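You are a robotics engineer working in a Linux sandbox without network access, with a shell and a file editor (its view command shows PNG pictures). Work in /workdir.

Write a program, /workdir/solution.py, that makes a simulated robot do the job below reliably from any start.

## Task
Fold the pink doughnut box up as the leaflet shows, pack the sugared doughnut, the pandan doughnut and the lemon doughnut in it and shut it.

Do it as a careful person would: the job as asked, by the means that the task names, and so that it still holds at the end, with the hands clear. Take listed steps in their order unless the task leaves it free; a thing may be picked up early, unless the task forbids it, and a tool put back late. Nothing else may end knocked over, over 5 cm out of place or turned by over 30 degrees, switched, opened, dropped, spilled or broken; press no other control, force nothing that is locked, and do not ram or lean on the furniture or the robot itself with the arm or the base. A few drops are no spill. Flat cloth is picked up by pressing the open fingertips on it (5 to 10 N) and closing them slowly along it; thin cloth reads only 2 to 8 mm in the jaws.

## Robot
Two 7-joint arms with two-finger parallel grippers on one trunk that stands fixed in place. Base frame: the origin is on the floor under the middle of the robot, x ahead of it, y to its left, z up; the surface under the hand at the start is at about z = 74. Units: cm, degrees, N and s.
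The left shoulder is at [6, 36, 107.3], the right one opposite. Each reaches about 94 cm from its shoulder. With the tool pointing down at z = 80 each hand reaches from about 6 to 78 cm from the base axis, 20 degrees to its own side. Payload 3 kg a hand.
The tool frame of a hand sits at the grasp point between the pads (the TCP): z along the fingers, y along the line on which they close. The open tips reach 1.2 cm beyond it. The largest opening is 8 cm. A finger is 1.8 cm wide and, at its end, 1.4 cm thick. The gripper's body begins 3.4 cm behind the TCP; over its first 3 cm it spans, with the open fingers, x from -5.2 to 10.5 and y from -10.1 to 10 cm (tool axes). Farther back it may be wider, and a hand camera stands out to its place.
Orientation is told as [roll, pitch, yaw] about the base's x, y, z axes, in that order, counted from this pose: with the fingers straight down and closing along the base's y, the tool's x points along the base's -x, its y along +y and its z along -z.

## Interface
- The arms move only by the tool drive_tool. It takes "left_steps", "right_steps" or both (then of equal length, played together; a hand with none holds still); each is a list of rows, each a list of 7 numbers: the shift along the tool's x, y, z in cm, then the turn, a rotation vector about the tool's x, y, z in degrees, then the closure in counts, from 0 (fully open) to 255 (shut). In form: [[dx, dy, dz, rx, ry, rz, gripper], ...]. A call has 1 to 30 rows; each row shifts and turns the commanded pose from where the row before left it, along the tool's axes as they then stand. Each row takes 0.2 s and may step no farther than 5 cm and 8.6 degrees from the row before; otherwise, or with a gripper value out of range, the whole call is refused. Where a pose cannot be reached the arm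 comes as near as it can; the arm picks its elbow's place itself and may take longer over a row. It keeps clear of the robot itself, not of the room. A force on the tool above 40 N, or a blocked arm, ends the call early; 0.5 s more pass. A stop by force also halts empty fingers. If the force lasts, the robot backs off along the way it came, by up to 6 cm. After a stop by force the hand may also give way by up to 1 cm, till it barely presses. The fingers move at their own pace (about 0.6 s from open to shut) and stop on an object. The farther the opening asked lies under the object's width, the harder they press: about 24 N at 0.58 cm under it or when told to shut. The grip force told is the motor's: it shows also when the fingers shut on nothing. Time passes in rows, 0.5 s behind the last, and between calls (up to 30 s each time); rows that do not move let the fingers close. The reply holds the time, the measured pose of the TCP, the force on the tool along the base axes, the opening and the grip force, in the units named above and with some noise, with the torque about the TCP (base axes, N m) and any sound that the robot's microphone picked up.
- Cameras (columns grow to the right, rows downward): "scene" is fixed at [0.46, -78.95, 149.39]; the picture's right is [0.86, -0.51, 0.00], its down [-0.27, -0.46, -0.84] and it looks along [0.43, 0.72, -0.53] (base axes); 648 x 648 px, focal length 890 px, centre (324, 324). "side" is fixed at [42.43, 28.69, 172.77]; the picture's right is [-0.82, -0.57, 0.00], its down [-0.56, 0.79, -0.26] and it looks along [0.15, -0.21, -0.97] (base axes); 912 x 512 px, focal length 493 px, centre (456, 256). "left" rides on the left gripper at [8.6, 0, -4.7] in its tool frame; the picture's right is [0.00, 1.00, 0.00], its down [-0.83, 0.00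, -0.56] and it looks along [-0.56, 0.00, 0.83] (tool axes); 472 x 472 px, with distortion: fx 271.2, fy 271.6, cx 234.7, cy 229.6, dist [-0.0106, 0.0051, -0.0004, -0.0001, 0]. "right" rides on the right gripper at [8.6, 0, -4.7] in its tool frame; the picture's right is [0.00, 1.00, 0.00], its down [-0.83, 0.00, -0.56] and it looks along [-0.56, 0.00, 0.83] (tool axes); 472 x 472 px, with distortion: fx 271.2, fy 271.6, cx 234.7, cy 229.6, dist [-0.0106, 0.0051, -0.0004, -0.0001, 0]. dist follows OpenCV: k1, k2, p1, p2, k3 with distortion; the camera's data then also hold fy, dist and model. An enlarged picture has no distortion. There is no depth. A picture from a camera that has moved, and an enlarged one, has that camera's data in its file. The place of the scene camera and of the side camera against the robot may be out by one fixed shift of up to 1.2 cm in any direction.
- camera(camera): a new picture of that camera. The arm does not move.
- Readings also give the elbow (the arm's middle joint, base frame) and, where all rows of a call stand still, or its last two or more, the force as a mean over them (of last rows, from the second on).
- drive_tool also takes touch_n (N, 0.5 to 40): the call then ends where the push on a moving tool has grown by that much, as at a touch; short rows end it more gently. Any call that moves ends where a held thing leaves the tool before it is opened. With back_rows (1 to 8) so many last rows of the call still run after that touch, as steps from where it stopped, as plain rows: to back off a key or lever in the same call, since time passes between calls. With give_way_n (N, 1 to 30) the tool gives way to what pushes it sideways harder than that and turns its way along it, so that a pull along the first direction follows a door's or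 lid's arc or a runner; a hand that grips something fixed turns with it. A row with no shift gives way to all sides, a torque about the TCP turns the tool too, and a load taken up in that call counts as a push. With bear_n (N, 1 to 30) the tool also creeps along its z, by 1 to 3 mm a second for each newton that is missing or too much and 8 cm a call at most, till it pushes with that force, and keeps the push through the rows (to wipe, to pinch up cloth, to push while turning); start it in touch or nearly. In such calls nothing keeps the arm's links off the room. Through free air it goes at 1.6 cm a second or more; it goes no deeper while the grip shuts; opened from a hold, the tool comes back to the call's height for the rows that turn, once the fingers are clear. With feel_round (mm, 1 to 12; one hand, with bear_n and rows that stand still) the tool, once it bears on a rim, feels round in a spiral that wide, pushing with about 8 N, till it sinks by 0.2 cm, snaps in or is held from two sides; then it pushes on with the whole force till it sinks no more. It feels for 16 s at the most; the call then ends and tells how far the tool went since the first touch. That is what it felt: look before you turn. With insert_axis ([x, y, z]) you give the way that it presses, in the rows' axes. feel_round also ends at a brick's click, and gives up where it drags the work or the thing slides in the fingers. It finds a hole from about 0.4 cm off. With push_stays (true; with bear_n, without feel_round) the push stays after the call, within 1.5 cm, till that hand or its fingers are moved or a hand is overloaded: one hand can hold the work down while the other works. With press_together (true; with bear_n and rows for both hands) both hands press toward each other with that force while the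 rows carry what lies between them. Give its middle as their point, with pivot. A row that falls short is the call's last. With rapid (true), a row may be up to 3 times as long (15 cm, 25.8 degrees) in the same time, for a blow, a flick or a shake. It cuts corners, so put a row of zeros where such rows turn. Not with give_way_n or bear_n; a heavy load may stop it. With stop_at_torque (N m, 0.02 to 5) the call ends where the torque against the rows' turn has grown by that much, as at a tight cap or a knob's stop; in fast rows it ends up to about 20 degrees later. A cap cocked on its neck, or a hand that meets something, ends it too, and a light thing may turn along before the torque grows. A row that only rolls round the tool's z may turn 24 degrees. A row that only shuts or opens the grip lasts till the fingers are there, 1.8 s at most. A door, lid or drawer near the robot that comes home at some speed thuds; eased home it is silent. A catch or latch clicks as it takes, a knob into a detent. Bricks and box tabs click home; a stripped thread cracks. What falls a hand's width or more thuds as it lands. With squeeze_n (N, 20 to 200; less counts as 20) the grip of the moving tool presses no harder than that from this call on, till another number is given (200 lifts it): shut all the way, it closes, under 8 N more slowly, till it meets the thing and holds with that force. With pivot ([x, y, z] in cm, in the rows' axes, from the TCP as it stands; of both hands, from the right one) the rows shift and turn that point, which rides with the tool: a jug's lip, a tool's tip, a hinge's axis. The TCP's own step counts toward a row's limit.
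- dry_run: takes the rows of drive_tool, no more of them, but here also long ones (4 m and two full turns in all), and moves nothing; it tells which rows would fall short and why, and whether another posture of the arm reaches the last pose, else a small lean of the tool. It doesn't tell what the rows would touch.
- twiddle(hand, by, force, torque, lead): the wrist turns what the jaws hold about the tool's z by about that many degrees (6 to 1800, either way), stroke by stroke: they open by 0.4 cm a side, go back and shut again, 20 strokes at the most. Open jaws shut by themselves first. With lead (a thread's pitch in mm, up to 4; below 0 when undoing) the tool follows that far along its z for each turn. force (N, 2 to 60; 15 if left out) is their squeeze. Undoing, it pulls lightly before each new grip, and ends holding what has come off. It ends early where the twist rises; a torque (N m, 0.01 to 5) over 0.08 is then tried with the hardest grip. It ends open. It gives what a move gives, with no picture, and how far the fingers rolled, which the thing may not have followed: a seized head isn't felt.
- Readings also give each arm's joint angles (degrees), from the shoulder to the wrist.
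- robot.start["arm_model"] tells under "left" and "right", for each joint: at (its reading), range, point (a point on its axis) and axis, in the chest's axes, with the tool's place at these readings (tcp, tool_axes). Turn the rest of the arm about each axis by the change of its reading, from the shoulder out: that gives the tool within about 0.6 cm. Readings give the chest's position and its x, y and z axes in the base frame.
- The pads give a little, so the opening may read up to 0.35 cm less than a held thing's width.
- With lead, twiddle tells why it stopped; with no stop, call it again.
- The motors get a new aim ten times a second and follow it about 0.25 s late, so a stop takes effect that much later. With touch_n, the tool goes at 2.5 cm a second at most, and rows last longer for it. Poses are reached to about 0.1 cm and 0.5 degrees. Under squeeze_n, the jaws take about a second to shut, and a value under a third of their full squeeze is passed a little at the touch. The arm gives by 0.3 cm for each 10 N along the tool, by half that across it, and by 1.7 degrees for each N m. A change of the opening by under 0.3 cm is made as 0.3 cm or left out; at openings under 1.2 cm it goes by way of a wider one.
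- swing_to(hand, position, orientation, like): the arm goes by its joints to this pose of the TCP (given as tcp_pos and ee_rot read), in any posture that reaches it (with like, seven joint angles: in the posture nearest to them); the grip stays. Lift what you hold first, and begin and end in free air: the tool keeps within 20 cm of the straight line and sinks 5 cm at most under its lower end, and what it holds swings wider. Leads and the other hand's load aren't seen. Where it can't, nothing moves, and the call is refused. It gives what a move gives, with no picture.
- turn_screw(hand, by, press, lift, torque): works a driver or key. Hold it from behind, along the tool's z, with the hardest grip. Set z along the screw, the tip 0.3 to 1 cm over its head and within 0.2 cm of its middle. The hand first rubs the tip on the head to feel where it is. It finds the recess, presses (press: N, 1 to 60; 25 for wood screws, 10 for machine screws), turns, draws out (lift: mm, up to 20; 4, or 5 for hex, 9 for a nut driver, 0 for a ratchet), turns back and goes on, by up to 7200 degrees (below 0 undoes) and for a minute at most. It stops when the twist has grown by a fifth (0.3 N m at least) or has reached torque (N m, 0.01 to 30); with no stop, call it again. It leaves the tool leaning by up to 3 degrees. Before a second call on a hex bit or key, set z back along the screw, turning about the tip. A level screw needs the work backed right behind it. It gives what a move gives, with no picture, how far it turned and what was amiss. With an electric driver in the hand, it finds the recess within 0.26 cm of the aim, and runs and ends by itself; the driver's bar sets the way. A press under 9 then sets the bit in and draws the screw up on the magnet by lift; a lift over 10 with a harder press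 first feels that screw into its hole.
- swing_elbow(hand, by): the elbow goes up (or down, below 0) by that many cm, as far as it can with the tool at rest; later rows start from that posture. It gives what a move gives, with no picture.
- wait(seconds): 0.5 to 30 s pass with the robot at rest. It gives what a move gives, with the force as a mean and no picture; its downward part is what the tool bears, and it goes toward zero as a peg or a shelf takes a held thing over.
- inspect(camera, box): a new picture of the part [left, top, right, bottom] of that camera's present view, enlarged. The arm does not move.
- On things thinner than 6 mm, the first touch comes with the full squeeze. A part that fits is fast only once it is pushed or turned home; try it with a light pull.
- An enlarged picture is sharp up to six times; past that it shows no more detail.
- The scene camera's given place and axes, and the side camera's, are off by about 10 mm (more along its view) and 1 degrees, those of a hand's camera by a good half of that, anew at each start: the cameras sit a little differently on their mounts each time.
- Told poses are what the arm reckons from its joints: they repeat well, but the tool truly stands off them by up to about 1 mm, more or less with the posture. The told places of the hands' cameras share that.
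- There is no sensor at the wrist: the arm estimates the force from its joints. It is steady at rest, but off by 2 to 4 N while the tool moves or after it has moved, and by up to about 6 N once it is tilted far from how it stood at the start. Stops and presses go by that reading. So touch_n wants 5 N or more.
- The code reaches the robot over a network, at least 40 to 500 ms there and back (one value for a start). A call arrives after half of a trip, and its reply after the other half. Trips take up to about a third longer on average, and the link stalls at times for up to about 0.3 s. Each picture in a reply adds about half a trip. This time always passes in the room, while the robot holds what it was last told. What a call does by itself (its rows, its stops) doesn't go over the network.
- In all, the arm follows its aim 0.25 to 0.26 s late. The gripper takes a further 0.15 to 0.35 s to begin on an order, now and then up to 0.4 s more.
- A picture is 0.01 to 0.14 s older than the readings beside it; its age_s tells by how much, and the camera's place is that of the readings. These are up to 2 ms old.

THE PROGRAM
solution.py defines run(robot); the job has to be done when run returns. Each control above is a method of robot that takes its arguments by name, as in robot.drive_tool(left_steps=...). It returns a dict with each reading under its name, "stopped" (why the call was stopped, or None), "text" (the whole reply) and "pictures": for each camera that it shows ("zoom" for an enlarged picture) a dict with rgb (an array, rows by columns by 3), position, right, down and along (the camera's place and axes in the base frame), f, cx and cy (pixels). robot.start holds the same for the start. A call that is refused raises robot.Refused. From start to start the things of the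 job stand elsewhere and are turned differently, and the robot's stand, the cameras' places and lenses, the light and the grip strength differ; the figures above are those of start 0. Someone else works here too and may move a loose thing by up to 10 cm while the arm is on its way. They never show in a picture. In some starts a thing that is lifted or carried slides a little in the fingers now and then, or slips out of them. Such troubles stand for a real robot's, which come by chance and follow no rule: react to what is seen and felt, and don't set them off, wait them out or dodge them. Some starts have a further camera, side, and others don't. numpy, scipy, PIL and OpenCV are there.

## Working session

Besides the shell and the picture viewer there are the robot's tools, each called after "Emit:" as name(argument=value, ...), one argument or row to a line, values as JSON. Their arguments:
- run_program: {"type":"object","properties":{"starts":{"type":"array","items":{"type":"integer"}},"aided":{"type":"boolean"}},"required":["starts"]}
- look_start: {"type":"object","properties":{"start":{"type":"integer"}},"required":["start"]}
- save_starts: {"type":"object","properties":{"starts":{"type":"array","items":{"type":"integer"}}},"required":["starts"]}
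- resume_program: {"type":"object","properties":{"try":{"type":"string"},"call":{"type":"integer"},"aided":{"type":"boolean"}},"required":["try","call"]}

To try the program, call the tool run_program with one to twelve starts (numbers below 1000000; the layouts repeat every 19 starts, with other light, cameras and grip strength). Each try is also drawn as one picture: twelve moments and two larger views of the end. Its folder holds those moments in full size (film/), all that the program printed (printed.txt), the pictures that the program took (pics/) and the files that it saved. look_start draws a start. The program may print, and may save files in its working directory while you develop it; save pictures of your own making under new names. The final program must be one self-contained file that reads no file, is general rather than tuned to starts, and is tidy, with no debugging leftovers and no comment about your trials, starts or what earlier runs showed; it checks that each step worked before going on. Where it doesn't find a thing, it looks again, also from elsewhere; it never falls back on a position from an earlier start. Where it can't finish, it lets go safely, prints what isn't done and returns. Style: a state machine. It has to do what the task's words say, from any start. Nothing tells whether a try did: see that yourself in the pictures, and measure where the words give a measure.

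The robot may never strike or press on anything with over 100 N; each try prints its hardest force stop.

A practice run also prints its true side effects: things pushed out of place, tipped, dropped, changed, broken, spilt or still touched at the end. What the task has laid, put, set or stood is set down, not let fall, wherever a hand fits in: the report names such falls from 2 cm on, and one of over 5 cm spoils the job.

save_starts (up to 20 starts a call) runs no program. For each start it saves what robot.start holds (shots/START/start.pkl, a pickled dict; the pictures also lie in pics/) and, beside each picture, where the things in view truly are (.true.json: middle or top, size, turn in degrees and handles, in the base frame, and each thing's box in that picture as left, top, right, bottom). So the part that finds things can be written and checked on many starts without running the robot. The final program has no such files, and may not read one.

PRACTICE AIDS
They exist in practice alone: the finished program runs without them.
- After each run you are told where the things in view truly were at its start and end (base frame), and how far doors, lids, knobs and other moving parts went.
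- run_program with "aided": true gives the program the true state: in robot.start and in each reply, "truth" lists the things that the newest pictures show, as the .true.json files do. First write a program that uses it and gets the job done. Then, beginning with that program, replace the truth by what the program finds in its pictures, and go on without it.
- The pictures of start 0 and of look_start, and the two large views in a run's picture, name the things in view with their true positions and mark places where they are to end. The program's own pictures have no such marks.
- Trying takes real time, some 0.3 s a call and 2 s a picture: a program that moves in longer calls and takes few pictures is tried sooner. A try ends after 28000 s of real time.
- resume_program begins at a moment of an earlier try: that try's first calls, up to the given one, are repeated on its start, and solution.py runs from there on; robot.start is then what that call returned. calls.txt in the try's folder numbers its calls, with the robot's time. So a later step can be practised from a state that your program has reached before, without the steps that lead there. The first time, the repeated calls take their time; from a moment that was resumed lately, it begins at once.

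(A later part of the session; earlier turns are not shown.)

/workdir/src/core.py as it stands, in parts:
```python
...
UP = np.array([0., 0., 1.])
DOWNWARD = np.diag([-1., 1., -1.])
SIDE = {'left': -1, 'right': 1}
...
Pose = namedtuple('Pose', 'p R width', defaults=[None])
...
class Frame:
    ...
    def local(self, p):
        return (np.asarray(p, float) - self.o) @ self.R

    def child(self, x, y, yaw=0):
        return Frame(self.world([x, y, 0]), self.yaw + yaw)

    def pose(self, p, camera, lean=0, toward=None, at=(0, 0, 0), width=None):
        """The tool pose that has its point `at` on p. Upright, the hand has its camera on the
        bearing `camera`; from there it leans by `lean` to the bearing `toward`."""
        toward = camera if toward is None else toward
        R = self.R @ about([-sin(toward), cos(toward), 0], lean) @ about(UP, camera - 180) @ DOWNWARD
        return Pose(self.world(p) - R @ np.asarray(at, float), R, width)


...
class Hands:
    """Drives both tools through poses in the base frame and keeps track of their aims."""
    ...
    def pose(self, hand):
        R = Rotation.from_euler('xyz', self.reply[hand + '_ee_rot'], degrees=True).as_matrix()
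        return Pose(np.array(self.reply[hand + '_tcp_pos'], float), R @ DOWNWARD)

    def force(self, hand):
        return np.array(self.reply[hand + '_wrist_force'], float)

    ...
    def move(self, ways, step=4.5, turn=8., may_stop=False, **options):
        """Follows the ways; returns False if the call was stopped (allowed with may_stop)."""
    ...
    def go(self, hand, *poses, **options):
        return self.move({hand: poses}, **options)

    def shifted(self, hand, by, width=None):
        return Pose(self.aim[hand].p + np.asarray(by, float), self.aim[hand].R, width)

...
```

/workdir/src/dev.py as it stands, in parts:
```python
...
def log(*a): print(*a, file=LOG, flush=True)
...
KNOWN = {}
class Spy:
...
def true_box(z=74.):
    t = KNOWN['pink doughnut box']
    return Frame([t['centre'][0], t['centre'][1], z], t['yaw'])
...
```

```bash
cd /workdir; ls; cat build.sh; cat src/core.py; cat src/dev.py
```

```text
__pycache__
build.sh
lib0.py
lib1.py
mont.py
ortho.py
pics
rect.py
runs
shots
solution.py
src
start0
#!/bin/bash
cd /workdir/src && cat "$@" > ../solution.py && python3 -m py_compile ../solution.py
import numpy as np
import cv2
from collections import namedtuple
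from scipy.optimize import least_squares
from scipy.spatial.transform import Rotation

# ---------------------------------------------------------------- geometry
UP = np.array([0., 0., 1.])
DOWNWARD = np.diag([-1., 1., -1.])
SIDE = {'left': -1, 'right': 1}
OTHER = {'left': 'right', 'right': 'left'}
Pose = namedtuple('Pose', 'p R width', defaults=[None])


class Trouble(Exception):
    """A step did not work."""


def sin(a):
    return np.sin(np.radians(a))


def cos(a):
    return np.cos(np.radians(a))


def unit(v):
    v = np.asarray(v, float)
    return v / np.linalg.norm(v)


def about(axis, angle):
    return Rotation.from_rotvec(unit(axis) * np.radians(angle)).as_matrix()


def wrap(a):
    return (a + 180) % 360 - 180


class Frame:
    """A level frame that stands on the table."""

    def __init__(self, origin, yaw):
        self.o, self.yaw, self.R = np.array(origin, float), float(yaw), about(UP, yaw)

    def world(self, p):
        return self.o + np.asarray(p, float) @ self.R.T

    def local(self, p):
        return (np.asarray(p, float) - self.o) @ self.R

    def child(self, x, y, yaw=0):
        return Frame(self.world([x, y, 0]), self.yaw + yaw)

    def pose(self, p, camera, lean=0, toward=None, at=(0, 0, 0), width=None):
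        """The tool pose that has its point `at` on p. Upright, the hand has its camera on the
        bearing `camera`; from there it leans by `lean` to the bearing `toward`."""
        toward = camera if toward is None else toward
        R = self.R @ about([-sin(toward), cos(toward), 0], lean) @ about(UP, camera - 180) @ DOWNWARD
        return Pose(self.world(p) - R @ np.asarray(at, float), R, width)


# ---------------------------------------------------------------- motion
class Hands:
    """Drives both tools through poses in the base frame and keeps track of their aims."""

    def __init__(self, robot):
        self.robot, self.reply = robot, robot.start
        self.closure = {h: self.counts(self.width(h)) for h in SIDE}
        self.aim = {h: self.pose(h) for h in SIDE}

    @staticmethod
    def counts(width):
        return int(round(255 * (1 - np.clip(width, 0, 8) / 8)))

    def pose(self, hand):
        R = Rotation.from_euler('xyz', self.reply[hand + '_ee_rot'], degrees=True).as_matrix()
        return Pose(np.array(self.reply[hand + '_tcp_pos'], float), R @ DOWNWARD)

    def force(self, hand):
        return np.array(self.reply[hand + '_wrist_force'], float)

    def width(self, hand):
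        return float(self.reply[hand + '_grip_width'])

    def plan(self, ways, step, turn):
        """Cuts the ways into rows, in step with each other."""
        legs = max(len(w) for w in ways.values())
        ways = {h: [self.aim[h]] + list(w) + [w[-1]] * (legs - len(w)) for h, w in ways.items()}
        rows, closure = {h: [] for h in ways}, dict(self.closure)
        for i in range(legs):
            shift = {h: w[i + 1].p - w[i].p for h, w in ways.items()}
            spin = {h: Rotation.from_matrix(w[i].R.T @ w[i + 1].R).as_rotvec() for h, w in ways.items()}
            n = max(max(np.linalg.norm(shift[h]) / step, np.degrees(np.linalg.norm(spin[h])) / turn) for h in ways)
            n = max(1, int(np.ceil(n - 1e-6)))
            for h, w in ways.items():
                if w[i + 1].width is not None:
                    closure[h] = self.counts(w[i + 1].width)
                for k in range(n):
                    R = w[i].R @ Rotation.from_rotvec(spin[h] * k / n).as_matrix()
                    rows[h].append([*map(float, R.T @ shift[h] / n), *map(float, np.degrees(spin[h] / n)), closure[h]])
        return rows

    def move(self, ways, step=4.5, turn=8., may_stop=False, **options):
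        """Follows the ways; returns False if the call was stopped (allowed with may_stop)."""
        rows = self.plan(ways, step, turn)
        for i in range(0, len(next(iter(rows.values()))), 30):
            self.reply = self.robot.drive_tool(**{h + '_steps': r[i:i + 30] for h, r in rows.items()}, **options)
            for h, r in rows.items():
                self.closure[h] = r[i:i + 30][-1][6]
            short = 'short' in self.reply['text']
            if self.reply['stopped'] or short:
                self.aim = {h: self.pose(h) for h in SIDE}
                if may_stop and not short:
                    return False
                raise Trouble(self.reply['stopped'] or 'a pose is out of reach')
        for h, w in ways.items():
            self.aim[h] = Pose(w[-1].p, w[-1].R)
        return True

    def reaches(self, ways):
        """Tells whether the arms could follow the ways; nothing moves."""
        rows = self.plan(ways, 400, 180)
        return 'short' not in self.robot.dry_run(**{h + '_steps': r for h, r in rows.items()})['text']

    def go(self, hand, *poses, **options):
        return self.move({hand: poses}, **options)

    def shifted(self, hand, by, width=None):
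        return Pose(self.aim[hand].p + np.asarray(by, float), self.aim[hand].R, width)

    def wait(self, seconds):
        self.reply = self.robot.wait(seconds=seconds)

# ---------------------------------------------------------------- development only
np.set_printoptions(precision=2, suppress=True, linewidth=200)
LOG = open('log.txt', 'w')
def log(*a): print(*a, file=LOG, flush=True)
SH = {'pink doughnut box ': '', 'right ': 'R', 'left ': 'L', 'lid wing': 'wing', 'wall top': 'top', ' wall': '', ' ear': 'E', ' flap': ''}
def short(n):
    for a, b in SH.items(): n = n.replace(a, b)
    return n
KNOWN = {}
class Spy:
    def __init__(s, r):
        s.r = r; s.start = r.start; s.Refused = r.Refused; s.n = 0; s.note(r.start)
    def note(s, rep):
        for t in rep.get('truth', []): KNOWN[t['name']] = dict(t, call=s.n)
    def __getattr__(s, k):
        f = getattr(s.r, k)
        def g(*a, **kw):
            rep = f(*a, **kw); s.n += 1; s.note(rep)
            odd = [l for l in rep['text'].split('\n') if k != 'dry_run' and ('short' in l or 'sound' in l or 'heard' in l or 'microphone' in l or l.startswith('stopped'))]
            if odd: log('   !', s.n, ' '.join(odd)[:260])
            return rep
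        return g
def true_box(z=74.):
    t = KNOWN['pink doughnut box']
    return Frame([t['centre'][0], t['centre'][1], z], t['yaw'])
def state(H, F, tag, hands=('left', 'right')):
    f = lambda v, k: ','.join(f'{x:.{k}f}' for x in v)
    a = ' '.join(f"{short(n)}={x['now']:.0f}" for n, x in sorted(KNOWN.items()) if 'now' in x and abs(x['now']) >= 0.5 and x['call'] == H.robot.n)
    b = KNOWN.get('pink doughnut box')
    bs = f"box({f(F.local(b['centre']), 1)})y{wrap(b['yaw'] - F.yaw):.0f}t{b['tilt']}{'' if b['call'] == H.robot.n else '?'}" if b else ''
    hs = ' '.join(f"{h[0].upper()}({f(F.local(H.pose(h).p), 1)})e({f((H.pose(h).p - H.aim[h].p) @ F.R, 1)})F({f(H.force(h) @ F.R, 0)})" for h in hands)
    log(f"{H.robot.n} {tag} t{H.reply['clock']:.0f} {hs} {bs} {a}")
```

```bash
cd /workdir; cat src/exp.py; echo ------; sed -n '/^# ---- exp/,$p' runs/019_start5/solution.py | head -5; wc -l runs/019_start5/solution.py; tail -220 runs/019_start5/solution.py
```

```text
TIP = 1.25
PARK = {'left': Pose(np.array([48., 45, 104]), DOWNWARD), 'right': Pose(np.array([48., -20, 104]), DOWNWARD)}
def run(robot):
    H = Hands(Spy(robot)); box = true_box()
    H.move({h: [PARK[h]] for h in SIDE})
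    R = 6.5; first = True
    for w, X, i0, h in ((0, 2.8, .9, .55), (0, 2.8, .7, .55), (0, 2.8, 1.1, .55), (0, 2.8, .9, .75), (4, 0, .9, .6), (4, 0, .7, .6), (0, 2.8, .9, .55)):
        box = true_box(); front = box.child(X, -5.65, -90); out = []
        hold = lambda z: box.pose([-2.5, 0, z], 135, 25, width=8)
        half = w / 2 + 1.38; yaw = np.degrees(np.arcsin(0.2 / half)); roll = np.degrees(np.arcsin(h / 2 / half))
        # k=+1: corner on the hinge frame's +y side
        def corner(k, x, z, yw, rl): return front.pose([x, k * half, z], yw, rl, -90, at=(-0.88, -k * half, TIP), width=w)
        def note(k):
            wl = KNOWN['pink doughnut box front wall']; b = KNOWN['pink doughnut box']
            p = H.pose('right'); tip = front.local(p.p + p.R @ (-0.88, -k * half, TIP)); F = H.force('right') @ front.R
            out.append(f"a{wl['now']:.1f} m{R * sin(wl['now']) - tip[2]:.2f} N{F[0]:.0f} V{F[2]:.0f} s{front.local(b['centre'])[0] + 5.65:.1f}")
        try:
            if first: H.move({'left': [hold(20), hold(2.5)], 'right': [front.pose([9, 0, 20], 0, width=0), front.pose([8, 0, 8], 0)]})
            first = False
            H.go('left', hold(2.2), hold(1.2), step=0.2)
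            H.go('right', corner(1, R + .8, 3, yaw, 0), corner(1, R + .5, .5, yaw, 0))
            H.go('right', corner(1, R + .5, -.03, yaw, 0), corner(1, R - i0, -.03, yaw, 0), step=0.15); note(1)
            H.go('right', corner(1, R - i0, h + .2, yaw, roll), step=0.2); note(1)
            H.go('right', corner(1, R - i0, h + .2, 0, roll), corner(-1, R - i0, .2, -yaw, roll), turn=3); note(-1)
            a0 = np.degrees(h / R)
            path = lambda a: corner(-1, (R - i0) * cos(a), .2 + (R - i0) * (sin(a) - sin(a0)), -yaw, roll)
            for A in ((7, 9, 11), (13, 15, 17, 19)):
                H.go('right', *[path(a) for a in A]); note(-1)
            log(w, i0, h, f"hold{H.force('left')[2]:.0f}", ' | '.join(out))
            H.go('right', *[path(a) for a in (15, 11, 7)], corner(-1, R + .5, .3, -yaw, roll), corner(-1, R + 1, 3, 0, 0), step=0.3)
        except Trouble as e:
            log(w, i0, h, 'trouble', out)
            H.go('right', H.shifted('right', front.R @ [1.5, 0, 2]))
------
218 runs/019_start5/solution.py
import numpy as np
import cv2
from collections import namedtuple
from scipy.optimize import least_squares
from scipy.spatial.transform import Rotation

# ---------------------------------------------------------------- geometry
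UP = np.array([0., 0., 1.])
DOWNWARD = np.diag([-1., 1., -1.])
SIDE = {'left': -1, 'right': 1}
OTHER = {'left': 'right', 'right': 'left'}
Pose = namedtuple('Pose', 'p R width', defaults=[None])


class Trouble(Exception):
    """A step did not work."""


def sin(a):
    return np.sin(np.radians(a))


def cos(a):
    return np.cos(np.radians(a))


def unit(v):
    v = np.asarray(v, float)
    return v / np.linalg.norm(v)


def about(axis, angle):
    return Rotation.from_rotvec(unit(axis) * np.radians(angle)).as_matrix()


def wrap(a):
    return (a + 180) % 360 - 180


class Frame:
    """A level frame that stands on the table."""

    def __init__(self, origin, yaw):
        self.o, self.yaw, self.R = np.array(origin, float), float(yaw), about(UP, yaw)

    def world(self, p):
        return self.o + np.asarray(p, float) @ self.R.T

    def local(self, p):
        return (np.asarray(p, float) - self.o) @ self.R

    def child(self, x, y, yaw=0):
        return Frame(self.world([x, y, 0]), self.yaw + yaw)

    def pose(self, p, camera, lean=0, toward=None, at=(0, 0, 0), width=None):
        """The tool pose that has its point `at` on p. Upright, the hand has its camera on the
        bearing `camera`; from there it leans by `lean` to the bearing `toward`."""
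        toward = camera if toward is None else toward
        R = self.R @ about([-sin(toward), cos(toward), 0], lean) @ about(UP, camera - 180) @ DOWNWARD
        return Pose(self.world(p) - R @ np.asarray(at, float), R, width)


# ---------------------------------------------------------------- motion
class Hands:
    """Drives both tools through poses in the base frame and keeps track of their aims."""

    def __init__(self, robot):
        self.robot, self.reply = robot, robot.start
        self.closure = {h: self.counts(self.width(h)) for h in SIDE}
        self.aim = {h: self.pose(h) for h in SIDE}

    @staticmethod
    def counts(width):
        return int(round(255 * (1 - np.clip(width, 0, 8) / 8)))

    def pose(self, hand):
        R = Rotation.from_euler('xyz', self.reply[hand + '_ee_rot'], degrees=True).as_matrix()
        return Pose(np.array(self.reply[hand + '_tcp_pos'], float), R @ DOWNWARD)

    def force(self, hand):
        return np.array(self.reply[hand + '_wrist_force'], float)

    def width(self, hand):
        return float(self.reply[hand + '_grip_width'])

    def plan(self, ways, step, turn):
        """Cuts the ways into rows, in step with each other."""
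        legs = max(len(w) for w in ways.values())
        ways = {h: [self.aim[h]] + list(w) + [w[-1]] * (legs - len(w)) for h, w in ways.items()}
        rows, closure = {h: [] for h in ways}, dict(self.closure)
        for i in range(legs):
            shift = {h: w[i + 1].p - w[i].p for h, w in ways.items()}
            spin = {h: Rotation.from_matrix(w[i].R.T @ w[i + 1].R).as_rotvec() for h, w in ways.items()}
            n = max(max(np.linalg.norm(shift[h]) / step, np.degrees(np.linalg.norm(spin[h])) / turn) for h in ways)
            n = max(1, int(np.ceil(n - 1e-6)))
            for h, w in ways.items():
                if w[i + 1].width is not None:
                    closure[h] = self.counts(w[i + 1].width)
                for k in range(n):
                    R = w[i].R @ Rotation.from_rotvec(spin[h] * k / n).as_matrix()
                    rows[h].append([*map(float, R.T @ shift[h] / n), *map(float, np.degrees(spin[h] / n)), closure[h]])
        return rows

    def move(self, ways, step=4.5, turn=8., may_stop=False, **options):
        """Follows the ways; returns False if the call was stopped (allowed with may_stop)."""
        rows = self.plan(ways, step, turn)
        for i in range(0, len(next(iter(rows.values()))), 30):
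            self.reply = self.robot.drive_tool(**{h + '_steps': r[i:i + 30] for h, r in rows.items()}, **options)
            for h, r in rows.items():
                self.closure[h] = r[i:i + 30][-1][6]
            short = 'short' in self.reply['text']
            if self.reply['stopped'] or short:
                self.aim = {h: self.pose(h) for h in SIDE}
                if may_stop and not short:
                    return False
                raise Trouble(self.reply['stopped'] or 'a pose is out of reach')
        for h, w in ways.items():
            self.aim[h] = Pose(w[-1].p, w[-1].R)
        return True

    def reaches(self, ways):
        """Tells whether the arms could follow the ways; nothing moves."""
        rows = self.plan(ways, 400, 180)
        return 'short' not in self.robot.dry_run(**{h + '_steps': r for h, r in rows.items()})['text']

    def go(self, hand, *poses, **options):
        return self.move({hand: poses}, **options)

    def shifted(self, hand, by, width=None):
        return Pose(self.aim[hand].p + np.asarray(by, float), self.aim[hand].R, width)

    def wait(self, seconds):
        self.reply = self.robot.wait(seconds=seconds)

# ---------------------------------------------------------------- development only
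np.set_printoptions(precision=2, suppress=True, linewidth=200)
LOG = open('log.txt', 'w')
def log(*a): print(*a, file=LOG, flush=True)
SH = {'pink doughnut box ': '', 'right ': 'R', 'left ': 'L', 'lid wing': 'wing', 'wall top': 'top', ' wall': '', ' ear': 'E', ' flap': ''}
def short(n):
    for a, b in SH.items(): n = n.replace(a, b)
    return n
KNOWN = {}
class Spy:
    def __init__(s, r):
        s.r = r; s.start = r.start; s.Refused = r.Refused; s.n = 0; s.note(r.start)
    def note(s, rep):
        for t in rep.get('truth', []): KNOWN[t['name']] = dict(t, call=s.n)
    def __getattr__(s, k):
        f = getattr(s.r, k)
        def g(*a, **kw):
            rep = f(*a, **kw); s.n += 1; s.note(rep)
            odd = [l for l in rep['text'].split('\n') if k != 'dry_run' and ('short' in l or 'sound' in l or 'heard' in l or 'microphone' in l or l.startswith('stopped'))]
            if odd: log('   !', s.n, ' '.join(odd)[:260])
            return rep
        return g
def true_box(z=74.):
    t = KNOWN['pink doughnut box']
    return Frame([t['centre'][0], t['centre'][1], z], t['yaw'])
def state(H, F, tag, hands=('left', 'right')):
    f = lambda v, k: ','.join(f'{x:.{k}f}' for x in v)
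    a = ' '.join(f"{short(n)}={x['now']:.0f}" for n, x in sorted(KNOWN.items()) if 'now' in x and abs(x['now']) >= 0.5 and x['call'] == H.robot.n)
    b = KNOWN.get('pink doughnut box')
    bs = f"box({f(F.local(b['centre']), 1)})y{wrap(b['yaw'] - F.yaw):.0f}t{b['tilt']}{'' if b['call'] == H.robot.n else '?'}" if b else ''
    hs = ' '.join(f"{h[0].upper()}({f(F.local(H.pose(h).p), 1)})e({f((H.pose(h).p - H.aim[h].p) @ F.R, 1)})F({f(H.force(h) @ F.R, 0)})" for h in hands)
    log(f"{H.robot.n} {tag} t{H.reply['clock']:.0f} {hs} {bs} {a}")
TIP = 1.25
FACE = (-0.88, 0, TIP); ROUND = (-0.43, 0, 0.80)
PARK = {'left': Pose(np.array([48., 45, 104]), DOWNWARD), 'right': Pose(np.array([48., -20, 104]), DOWNWARD)}
def lift(H, hand, hinge, R, first, top, box):
    def face(x, z): return hinge.pose([x, 0, z], 0, at=FACE, width=0)
    i0 = 0.75
    H.go(hand, face(R + 0.8, 8), face(R + 0.8, 1))
    H.go(hand, face(R + 0.8, -0.03), face(R - i0, -0.03), step=0.3); state(H, box, 'push', [hand])
    n = int(first / 0.2)
    H.go(hand, *[face((R - i0) * cos(a), (R - i0) * sin(a)) for a in np.degrees(np.linspace(0, first / R, n + 1)[1:])]); state(H, box, 'first', [hand])
    H.go(hand, face(R + 0.5, first), step=0.4); state(H, box, 'rel', [hand])
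    H.go(hand, face(R + 0.5, -0.03), face(R - i0, -0.03), step=0.4); state(H, box, 'push', [hand])
    d = first * 0.4
    a0 = np.degrees(d / R)
    A = np.arange(a0, top + .1, np.degrees(0.35 / R))
    for part in np.array_split(A, 4):
        H.go(hand, *[face((R - i0) * cos(a), max(0, (R - i0) * sin(a) - d - np.clip((a - 40) / 30, 0, 1) * (1.3 - d if d < 1.3 else 0))) for a in part]); state(H, box, f'arc{part[-1]:.0f}', [hand])
def drag(H, box, goal, spot):
    g = lambda F, z, w: F.pose([-3, -5.75, z], 180, width=w)
    H.go('left', g(box, 26, 4), g(box, 9, 4)); H.go('left', g(box, 4.6, 4), g(box, 4.6, 0), step=1.5); state(H, box, f'pinch {H.width("left")}', ['left'])
    mid = lambda yaw: Frame(spot, yaw).child(0, -5.5)
    H.go('left', *[g(mid(y), 4.6, 0) for y in np.linspace(box.yaw, goal.yaw, 20)], g(goal, 4.6, 0), step=1.5); state(H, goal, 'dragged', ['left'])
    H.go('left', g(goal, 4.6, 4)); H.go('left', g(goal, 12, 4), g(goal, 26, 4)); state(H, goal, 'left', ['left'])
def run(robot):
    H = Hands(Spy(robot)); box = true_box()
    H.move({h: [PARK[h]] for h in SIDE})
    hold = lambda X, Y, z: box.pose([X, Y, z], 135, 25, width=8)
    front = box.child(3.5, -5.65, -90)
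    H.move({'left': [hold(-3, 0, 20), hold(-3, 0, 2.5)], 'right': [front.pose([9, 0, 20], 0, width=0), front.pose([8, 0, 8], 0)]})
    H.go('left', hold(-3, 0, 1.0), step=0.4); state(H, box, 'hold')
    lift(H, 'right', front, 6.5, 1.4, 50, box)
    H.go('right', H.shifted('right', front.R @ [4, 0, -1.5]), step=0.8); state(H, box, 'rest', ['right'])
    H.go('left', hold(-3, 0, 3), hold(-4, 9.5, 3)); H.go('left', hold(-4, 9.5, 1.0), step=0.4); box = true_box(); front = box.child(3.5, -5.65, -90)
    def push(a, r=5.2):
        return front.pose([r * cos(a) + .575 * sin(a), 0, .125 + r * sin(a) - .575 * cos(a)], 0, np.clip((a - 60) * .6, 0, 15), at=ROUND)
    def face(x, z): return front.pose([x, 0, z], 0, at=FACE)
    H.go('right', face(7, 1.3), *[face(6.2 * cos(a), 6.2 * sin(a) - 1.3) for a in np.arange(27, 80, 4)], step=0.6); state(H, box, 'up', ['right'])
    def cyc(top, t=0):
        H.go('right', *[push(a) for a in np.arange(85, top + 1, 5)], step=1); state(H, box, f'to{top}', ['right'])
        if t: H.wait(t)
        H.go('right', *[push(a) for a in np.arange(top - 5, 79, -10)], face(6.2 * cos(50), 3.6), step=1.2); state(H, box, 'back', ['right'])
    cyc(130); cyc(130); cyc(130, 30); cyc(150); cyc(150, 30); cyc(155)
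    H.move({'right': [H.shifted('right', [0, 0, 20]), PARK['right']], 'left': [hold(-4, 9.5, 22), PARK['left']]})
    A = Frame([48, 18, 74], 0)
    drag(H, true_box(), A, [47, 29, 74])
    box = true_box(); back = box.child(-2, 5.65, 90)
    hr = lambda z: box.pose([-2, 0.5, z], -90, 8, width=8)
    H.move({'left': [back.pose([25, 0, 26], 0, width=0), back.pose([25, 0, 12], 0)], 'right': [PARK['right'], hr(22)]})
    H.go('right', hr(10)); H.go('right', hr(2.5), step=1.5); state(H, box, 'over'); H.go('right', hr(1.0), step=0.4); state(H, box, 'hold')
    lift(H, 'left', back, 23.35, 3.0, 80, box)
    H.go('left', *[back.pose([23 * cos(a) + 1, 0, 23 * sin(a) - 1.5], 0, at=FACE) for a in range(75, 24, -10)], step=2); state(H, box, 'rest')
    H.move({'right': [hr(22), PARK['right']], 'left': [H.shifted('left', [0, 3, 20]), PARK['left']]}); state(H, box, 'end')
```

View /workdir/start0/pics/000_scene.png

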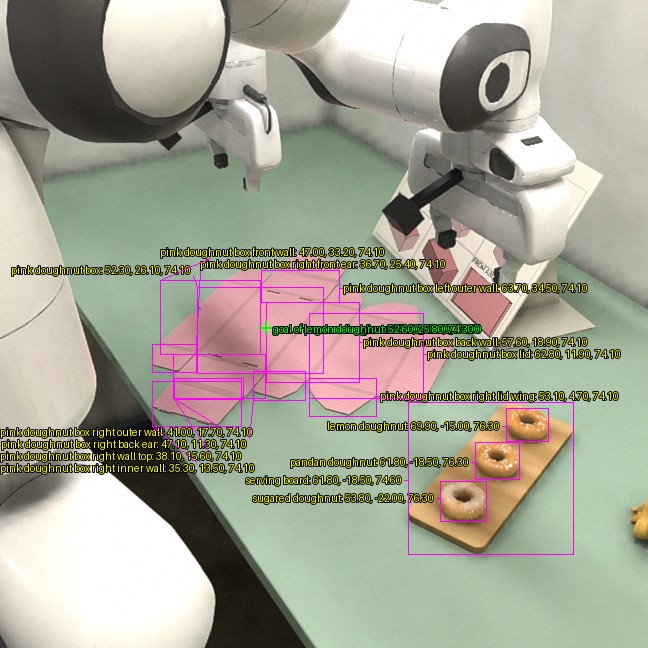

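```bash
cd /workdir; ls runs; cat runs/021_start5/log.txt; for d in runs/01[0-7]*; do echo == $d; grep -h -E "to1[0-9][0-9]|fold|1[345][0-9]" $d/log.txt 2>/dev/null | head -4 | cut -c1-220; done
```

```text
002_start0
003_start0
004_start0
005_start0
006_start5
007_start5
008_start5
009_start5
010_start5
011_start5
012_start5
013_start5
014_start5
015_start14
016_start14
017_start5
018_start5
019_start5
020_start13
021_start13
== runs/010_start5
== runs/011_start5
to 130 t=60.0 L(-4.99,0.08,1.77)F(-3,-0,17)w8.0 R(4.96,1.51,5.75)F(-0,-2,1)w8.0 box(0.0,0.2,0.1)y-89.0t0 |   
to 150 t=71.1 L(-4.99,0.08,1.77)F(-3,0,16)w8.0 R(4.99,1.52,5.68)F(1,-1,-0)w8.0 box(0.0,0.2,0.1)y-89.0t0 |   
== runs/012_start5
== runs/013_start5
to 130 t=88.8 R(9.48,-8.68,4.13)e(0.04,-0.08,-0.03)F(1,0,1) box(-0.2,0.1,0.1)y-90.0t0 | RfrontE=130   
to 150 t=101.7 R(8.62,-8.69,3.18)e(0.03,-0.09,0.03)F(1,-2,-1) box(-0.2,0.1,0.1)y-90.0t0 | RfrontE=152   
wait t=130.5 R(13.19,-8.69,4.80)e(0.01,-0.09,-0.02)F(-0,-1,-1) box(-0.2,0.1,0.1)y-90.0t0 | RfrontE=79   
== runs/014_start5
to 130 t=44.7 R(2.93,-3.77,5.59)e(-0.07,-0.08,0.36)F(-1,-3,5) box(-0.1,1.0,0.1)y-87.0t0 | front=118 Louter=1 Router=0   
to 150 t=55.1 R(2.94,-2.66,4.47)e(-0.06,-0.13,0.62)F(0,-1,10) box(-0.1,0.9,0.1)y-87.0t0 | front=137 LfrontE=-4 RfrontE=-4   
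to 160 t=64.9 R(2.93,-2.30,3.98)e(-0.07,-0.16,0.95)F(5,-5,18) box(-0.1,0.9,0.1)y-87.0t0 | front=144 LfrontE=-17 RfrontE=-17   
to 165 t=74.5 R(2.91,-2.20,3.70)e(-0.09,-0.19,1.10)F(7,-8,23) box(-0.1,0.9,0.1)y-87.0t0 | front=147 LfrontE=-27 RfrontE=-27   
== runs/015_start14
to 135 t=80.6 R(3.53,-3.09,4.53)e(0.03,0.02,-0.22)F(1,0,-0) box(0.2,0.5,0.1)y-30.0t0 | front=7   
to 135 t=87.4 R(3.50,-3.08,4.49)e(0.00,0.02,-0.26)F(-0,-1,1) box(0.2,0.5,0.1)y-30.0t0 | front=7   
to 135 t=124.9 R(3.54,-3.09,4.52)e(0.04,0.01,-0.23)F(1,-1,2) box(0.3,0.5,0.1)y-30.0t0 | front=7   
== runs/016_start14
to 130 t=32.7 R(4.07,-3.73,5.24)e(0.07,-0.05,0.01)F(0,2,0) box(-0.1,0.9,0.2)y-30.0t0 |    
to 130 t=39.1 R(4.03,-3.71,5.26)e(0.03,-0.03,0.03)F(-1,0,1) box(-0.1,0.9,0.2)y-30.0t0 |    
to 130 t=45.5 R(4.06,-3.68,5.27)e(0.06,0.01,0.04)F(1,1,0) box(-0.1,0.9,0.2)y-30.0t0 |    
to 130 t=51.9 R(4.07,-3.70,5.28)e(0.07,-0.02,0.05)F(0,-1,1) box(-0.1,0.9,0.2)y-30.0t0 |    
== runs/017_start5cat: runs/021_start5/log.txt: No such file or directory
```

```bash
cd /workdir; python3 - <<'E'
import json,glob
for s in range(19):
    K={}
    for f in glob.glob(f'shots/{s}/pics/*.true.json'):
        d=json.load(open(f))
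        for t in (d if isinstance(d,list) else d.get('things',d)):
            K[t['name']]=t
    def g(n):
        t=K.get(n)
        if not t: return '-'
        c=t.get('centre') or t.get('top'); return f"({c[0]:.0f},{c[1]:.0f},{t.get('yaw')})"
    print(s,'box',g('pink doughnut box'),'board',g('serving board'),' '.join(n+g(n) for n in K if 'box' not in n and 'board' not in n and 'goal' not in n).replace(' doughnut',''))
E
```

```text
0 box (52,26,-143.0) board (62,-18,-67.0) sugared(54,-22,-67.0) pandan(62,-18,-67.0) lemon(70,-15,-67.0)
1 box (45,29,-116.0) board (43,-22,177.0) sugared(43,-13,177.0) pandan(43,-22,177.0) lemon(42,-31,177.0) yellow t-shirt(72,-42,None)
2 box (40,4,-85.0) board - sugared(48,-31,-24.0) pandan(52,-23,-24.0) lemon(56,-15,-24.0)
3 box (47,15,-56.0) board (46,-19,-63.0) sugared(38,-23,-63.0) pandan(46,-19,-63.0) lemon(54,-15,-63.0) yellow t-shirt(72,-42,None)
4 box (42,20,-73.0) board (45,-13,-122.0) sugared(37,-8,-122.0) pandan(45,-13,-122.0) lemon(52,-17,-122.0) yellow t-shirt(72,-32,None)
5 box (43,26,-90.0) board (48,-16,-46.0) sugared(42,-22,-46.0) pandan(48,-16,-46.0) lemon(54,-9,-46.0)
6 box (51,22,-108.0) board (54,-13,-121.0) sugared(47,-9,-121.0) pandan(54,-13,-121.0) lemon(62,-18,-121.0)
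7 box (54,27,-67.0) board (56,-2,83.0) sugared(65,-3,83.0) pandan(56,-2,83.0) lemon(47,-1,83.0)
8 box (48,20,-115.0) board (44,-19,-118.0) sugared(36,-15,-118.0) pandan(44,-19,-118.0) lemon(52,-23,-118.0)
9 box (59,25,-126.0) board (63,-16,60.0) sugared(70,-20,60.0) pandan(63,-16,60.0) lemon(55,-11,60.0)
10 box (54,26,-108.0) board (61,-14,68.0) sugared(69,-18,68.0) pandan(61,-14,68.0) lemon(52,-11,68.0) yellow t-shirt(82,-42,None)
11 box (56,30,-14.0) board (60,-4,148.0) sugared(64,3,148.0) pandan(60,-4,148.0) lemon(55,-12,148.0)
12 box (44,18,-135.0) board (54,-18,-122.0) sugared(47,-14,-122.0) pandan(54,-18,-122.0) lemon(62,-23,-122.0) yellow t-shirt(72,-42,None)
13 box (43,23,-99.0) board - sugared(35,-21,-118.0) pandan(43,-25,-118.0) lemon(51,-29,-118.0) leaflet(88,21,-89.0)
14 box (48,14,-30.0) board - sugared(40,-29,-26.0) pandan(44,-21,-26.0) lemon(48,-13,-26.0) yellow t-shirt(77,-42,None)
15 box (48,14,-71.0) board (63,-26,-102.0) sugared(54,-24,-102.0) pandan(63,-26,-102.0) lemon(72,-28,-102.0)
16 box (45,27,-117.0) board (42,-12,41.0) sugared(48,-19,41.0) pandan(42,-12,41.0) lemon(36,-6,41.0) yellow t-shirt(72,-32,None)
17 box (45,19,-126.0) board (47,-17,-109.0) sugared(39,-14,-109.0) pandan(47,-17,-109.0) lemon(55,-20,-109.0) yellow t-shirt(77,-37,None) leaflet(94,30,-86.0)
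18 box (51,24,-56.0) board (55,-12,-26.0) sugared(51,-20,-26.0) pandan(55,-12,-26.0) lemon(59,-4,-26.0) yellow t-shirt(77,-37,None)
```

```bash
cd /workdir; cat runs/021_start13/log.txt | cut -c1-260; cat runs/014_start5/log.txt | cut -c1-170 | head -24; tail -12 runs/021_start13/calls.txt | cut -c1-300
```

```text
0 0.9 0.55 hold12 a0.0 m0.04 N9 V4 s-0.3 | a4.3 m-0.04 N5 V-1 s-0.5 | a4.5 m0.50 N5 V2 s-0.6 | a8.7 m0.51 N5 V-2 s-0.6 | a14.7 m0.49 N7 V-4 s-0.6
0 0.7 0.55 hold13 a0.4 m0.08 N10 V5 s-0.2 | a4.6 m-0.01 N4 V-1 s-0.4 | a4.5 m0.50 N6 V-0 s-0.4 | a8.8 m0.51 N4 V-4 s-0.4 | a15.6 m0.49 N5 V-4 s-0.4
   ! 22 stopped in row 2 (left hand): the force on the tool passed its limit at 40 N (the readings are from after the stop); the commanded pose is now the measured one
0 1.1 0.55 trouble ['a1.5 m0.20 N10 V5 s-0.3']
   ! 26 stopped in row 14 (left hand): the force on the tool passed its limit at 40 N (the readings are from after the stop); the commanded pose is now the measured one
0 0.9 0.75 trouble []
4 0.9 0.6 hold15 a1.3 m0.16 N9 V2 s-0.3 | a7.0 m0.15 N5 V-0 s-0.4 | a6.4 m0.72 N6 V-0 s-0.4 | a10.4 m0.71 N7 V-1 s-0.4 | a17.1 m0.70 N7 V-3 s-0.4
   ! 38 stopped in row 12 (left hand): the force on the tool passed its limit at 40 N (the readings are from after the stop); the commanded pose is now the measured one
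4 0.7 0.6 trouble []
   ! 42 stopped in row 14 (left hand): the force on the tool passed its limit at 40 N (the readings are from after the stop); the commanded pose is now the measured one
0 0.9 0.55 trouble []
press t=7.6 L(-6.99,10.00,1.76)e(0.01,-0.00,0.66)F(-1,-4,19) R(3.06,-14.12,12.05)e(0.06,-0.12,0.05)F(2,-1,0) box(0.0,0.0,0.2)y-90.0t0 |    
push t=12.4 R(3.09,-13.32,1.28)e(0.09,-0.59,0.08)F(3,-10,5) box(0.0,0.0,0.2)y-90.0t0 |    
arc 8 t=14.1 R(3.13,-13.16,1.97)e(0.13,-0.51,-0.07)F(3,-7,-2) box(0.0,0.2,0.3)y-89.0t2 | back=2 front=1   
arc 16 t=15.8 R(3.15,-12.97,2.64)e(0.15,-0.51,-0.17)F(2,-9,-2) box(0.0,0.3,0.5)y-89.0t4 | back=4 front=2   
arc 24 t=17.5 R(3.18,-12.82,3.36)e(0.18,-0.65,-0.18)F(4,-10,-2) box(0.0,0.3,0.7)y-89.0t5 | back=5 front=4 Louter=1   
arc 32 t=19.1 R(3.14,-12.59,4.02)e(0.14,-0.81,-0.20)F(6,-13,-1) box(0.0,0.4,0.8)y-89.0t7 | back=7 front=6 Louter=1   
arc 40 t=20.8 R(3.22,-12.25,4.66)e(0.22,-0.95,-0.18)F(6,-16,0) box(0.0,0.6,0.9)y-89.0t8 | back=8 front=9 Louter=1   
arc 48 t=22.6 R(3.30,-11.67,5.20)e(0.30,-0.92,-0.18)F(8,-17,2) box(-0.1,1.0,1.0)y-88.0t8 | back=8 front=13 Louter=1   
arc 56 t=24.2 R(3.25,-10.68,5.81)e(0.25,-0.56,-0.03)F(7,-10,2) box(-0.2,1.1,0.3)y-87.0t2 | back=2 front=37 Louter=1 Router=1   
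arc 64 t=25.9 R(3.16,-9.88,6.29)e(0.16,-0.44,0.09)F(7,-8,2) box(-0.2,1.0,0.1)y-87.0t0 | front=50 Louter=1 Router=1   
to 90 t=27.9 R(3.02,-7.39,6.60)e(0.02,-0.27,0.15)F(3,-5,4) box(-0.2,1.0,0.1)y-87.0t0 | front=76 Louter=1 Router=1   
back 30 t=31.2 R(3.06,-13.01,4.72)e(0.06,-0.09,0.07)F(3,-2,2) box(-0.1,1.0,0.2)y-87.0t0 | front=37 Louter=1   
to 110 t=35.5 R(2.84,-5.56,6.46)e(-0.16,-0.31,0.32)F(-3,-4,3) box(-0.1,1.0,0.1)y-87.0t0 | front=95 Louter=1 Router=1   
back 30 t=39.6 R(3.06,-13.00,4.74)e(0.06,-0.08,0.09)F(-0,-1,-2) box(-0.1,1.0,0.2)y-87.0t0 | front=47 Louter=1   
to 130 t=44.7 R(2.93,-3.77,5.59)e(-0.07,-0.08,0.36)F(-1,-3,5) box(-0.1,1.0,0.1)y-87.0t0 | front=118 Louter=1 Router=0   
back 35 t=49.4 R(3.05,-12.61,5.11)e(0.05,-0.17,0.07)F(-1,-1,2) box(-0.1,0.9,0.2)y-87.0t0 | front=59 Louter=1   
to 150 t=55.1 R(2.94,-2.66,4.47)e(-0.06,-0.13,0.62)F(0,-1,10) box(-0.1,0.9,0.1)y-87.0t0 | front=137 LfrontE=-4 RfrontE=-4   
back 55 t=59.8 R(3.07,-10.49,6.05)e(0.07,-0.13,0.05)F(-1,0,2) box(-0.1,0.9,0.2)y-87.0t0 | front=71 LfrontE=-1 RfrontE=-1   
to 160 t=64.9 R(2.93,-2.30,3.98)e(-0.07,-0.16,0.95)F(5,-5,18) box(-0.1,0.9,0.1)y-87.0t0 | front=144 LfrontE=-17 RfrontE=-17   
back 65 t=69.6 R(3.02,-9.39,6.23)e(0.02,-0.08,0.09)F(-1,1,-1) box(-0.1,0.9,0.2)y-87.0t0 | front=78 LfrontE=-8 RfrontE=-8   
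to 165 t=74.5 R(2.91,-2.20,3.70)e(-0.09,-0.19,1.10)F(7,-8,23) box(-0.1,0.9,0.1)y-87.0t0 | front=147 LfrontE=-27 RfrontE=-27   
back 70 t=79.2 R(3.02,-8.97,6.15)e(0.02,-0.16,0.01)F(-0,1,1) box(-0.1,0.9,0.2)y-87.0t0 | front=83 LfrontE=-14 RfrontE=-14   
to 170 t=84.1 R(2.91,-2.04,3.39)e(-0.09,-0.13,1.24)F(8,-6,24) box(-0.1,0.9,0.1)y-87.0t0 | front=151 LfrontE=-41 RfrontE=-41   
back 75 t=88.8 R(3.07,-8.52,6.34)e(0.07,-0.14,0.07)F(-0,1,1) box(-0.1,0.9,0.2)y-87.0t0 | front=87 LfrontE=-30 RfrontE=-30   
32 66.7 s drive_tool
33 67.8 s drive_tool
34 69.2 s drive_tool
35 73.8 s drive_tool
36 76.5 s drive_tool
37 77.5 s drive_tool
38 80.4 s drive_tool
39 81.2 s drive_tool
40 83.3 s drive_tool
41 84.3 s drive_tool
42 87.8 s drive_tool
43 88.5 s drive_tool
```

```bash
cd /workdir; cat > src/exp.py <<'E'
TIP = 1.25
PARK = {'left': Pose(np.array([48., 45, 104]), DOWNWARD), 'right': Pose(np.array([48., -20, 104]), DOWNWARD)}
def run(robot):
    H = Hands(Spy(robot)); box = true_box()
    H.move({h: [PARK[h]] for h in SIDE})
    R = 6.5; first = True
    for lean, wh, Nh, mode, i0 in ((25, 8, 22, 'bear', .6), (25, 8, 12, 'bear', 1.), (0, 8, 12, 'bear', 1.), (10, 8, 12, 'bear', 1.), (25, 0, 12, 'bear', 1.), (0, 8, 22, 'bear', 1.)):
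      out = []
      for rep in range(4):
        box = true_box(); front = box.child(2.8, -5.65, -90)
        hold = lambda z: box.pose([-2.5, 1.5, z], 135, lean, width=wh)
        half = 1.38; yaw = np.degrees(np.arcsin(0.2 / half))
        def corner(k, x, z, yw, rl): return front.pose([x, k * half, z], yw, rl, -90, at=(-0.88, -k * half, TIP), width=0)
        try:
            if first: H.move({'left': [hold(20), hold(2.5)], 'right': [front.pose([9, 0, 20], 0, width=0), front.pose([8, 0, 8], 0)]})
            first = False
            H.go('left', hold(2.6), hold(2.6), hold(1.9))
            H.reply = H.robot.drive_tool(left_steps=[[0] * 6 + [H.closure['left']]] * 5, bear_n=Nh, push_stays=True, insert_axis=list(map(float, H.aim['left'].R.T @ -UP)))
            if rep == 0 and not out and lean == 25 and Nh == 22: log(H.reply['text'])
            H.aim['left'] = H.pose('left'); f0 = H.force('left')[2]
            H.go('right', corner(1, R + .8, 3, yaw, 0), corner(1, R + .5, .5, yaw, 0))
            H.go('right', corner(1, R + .5, -.03, yaw, 0), corner(1, R - i0, -.03, yaw, 0), step=0.15)
            F = H.force('right') @ front.R; b = KNOWN['pink doughnut box']
            out.append(f"h{f0:.0f}>{H.force('left')[2]:.0f} N{F[0]:.0f} s{front.local(b['centre'])[0] + 5.65:.1f}")
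            H.go('right', corner(1, R + .8, 0.2, yaw, 0), corner(1, R + .8, 3, yaw, 0), step=1)
        except Trouble as e:
            out.append('STOP')
            H.go('right', H.shifted('right', front.R @ [1.5, 0, 2]))
        H.aim['left'] = H.pose('left')
        H.go('left', H.shifted('left', [0, 0, 1.5]))
      log(lean, wh, Nh, i0, ' | '.join(out))
E
./build.sh core.py dev.py exp.py
```

```text
(no output)
```

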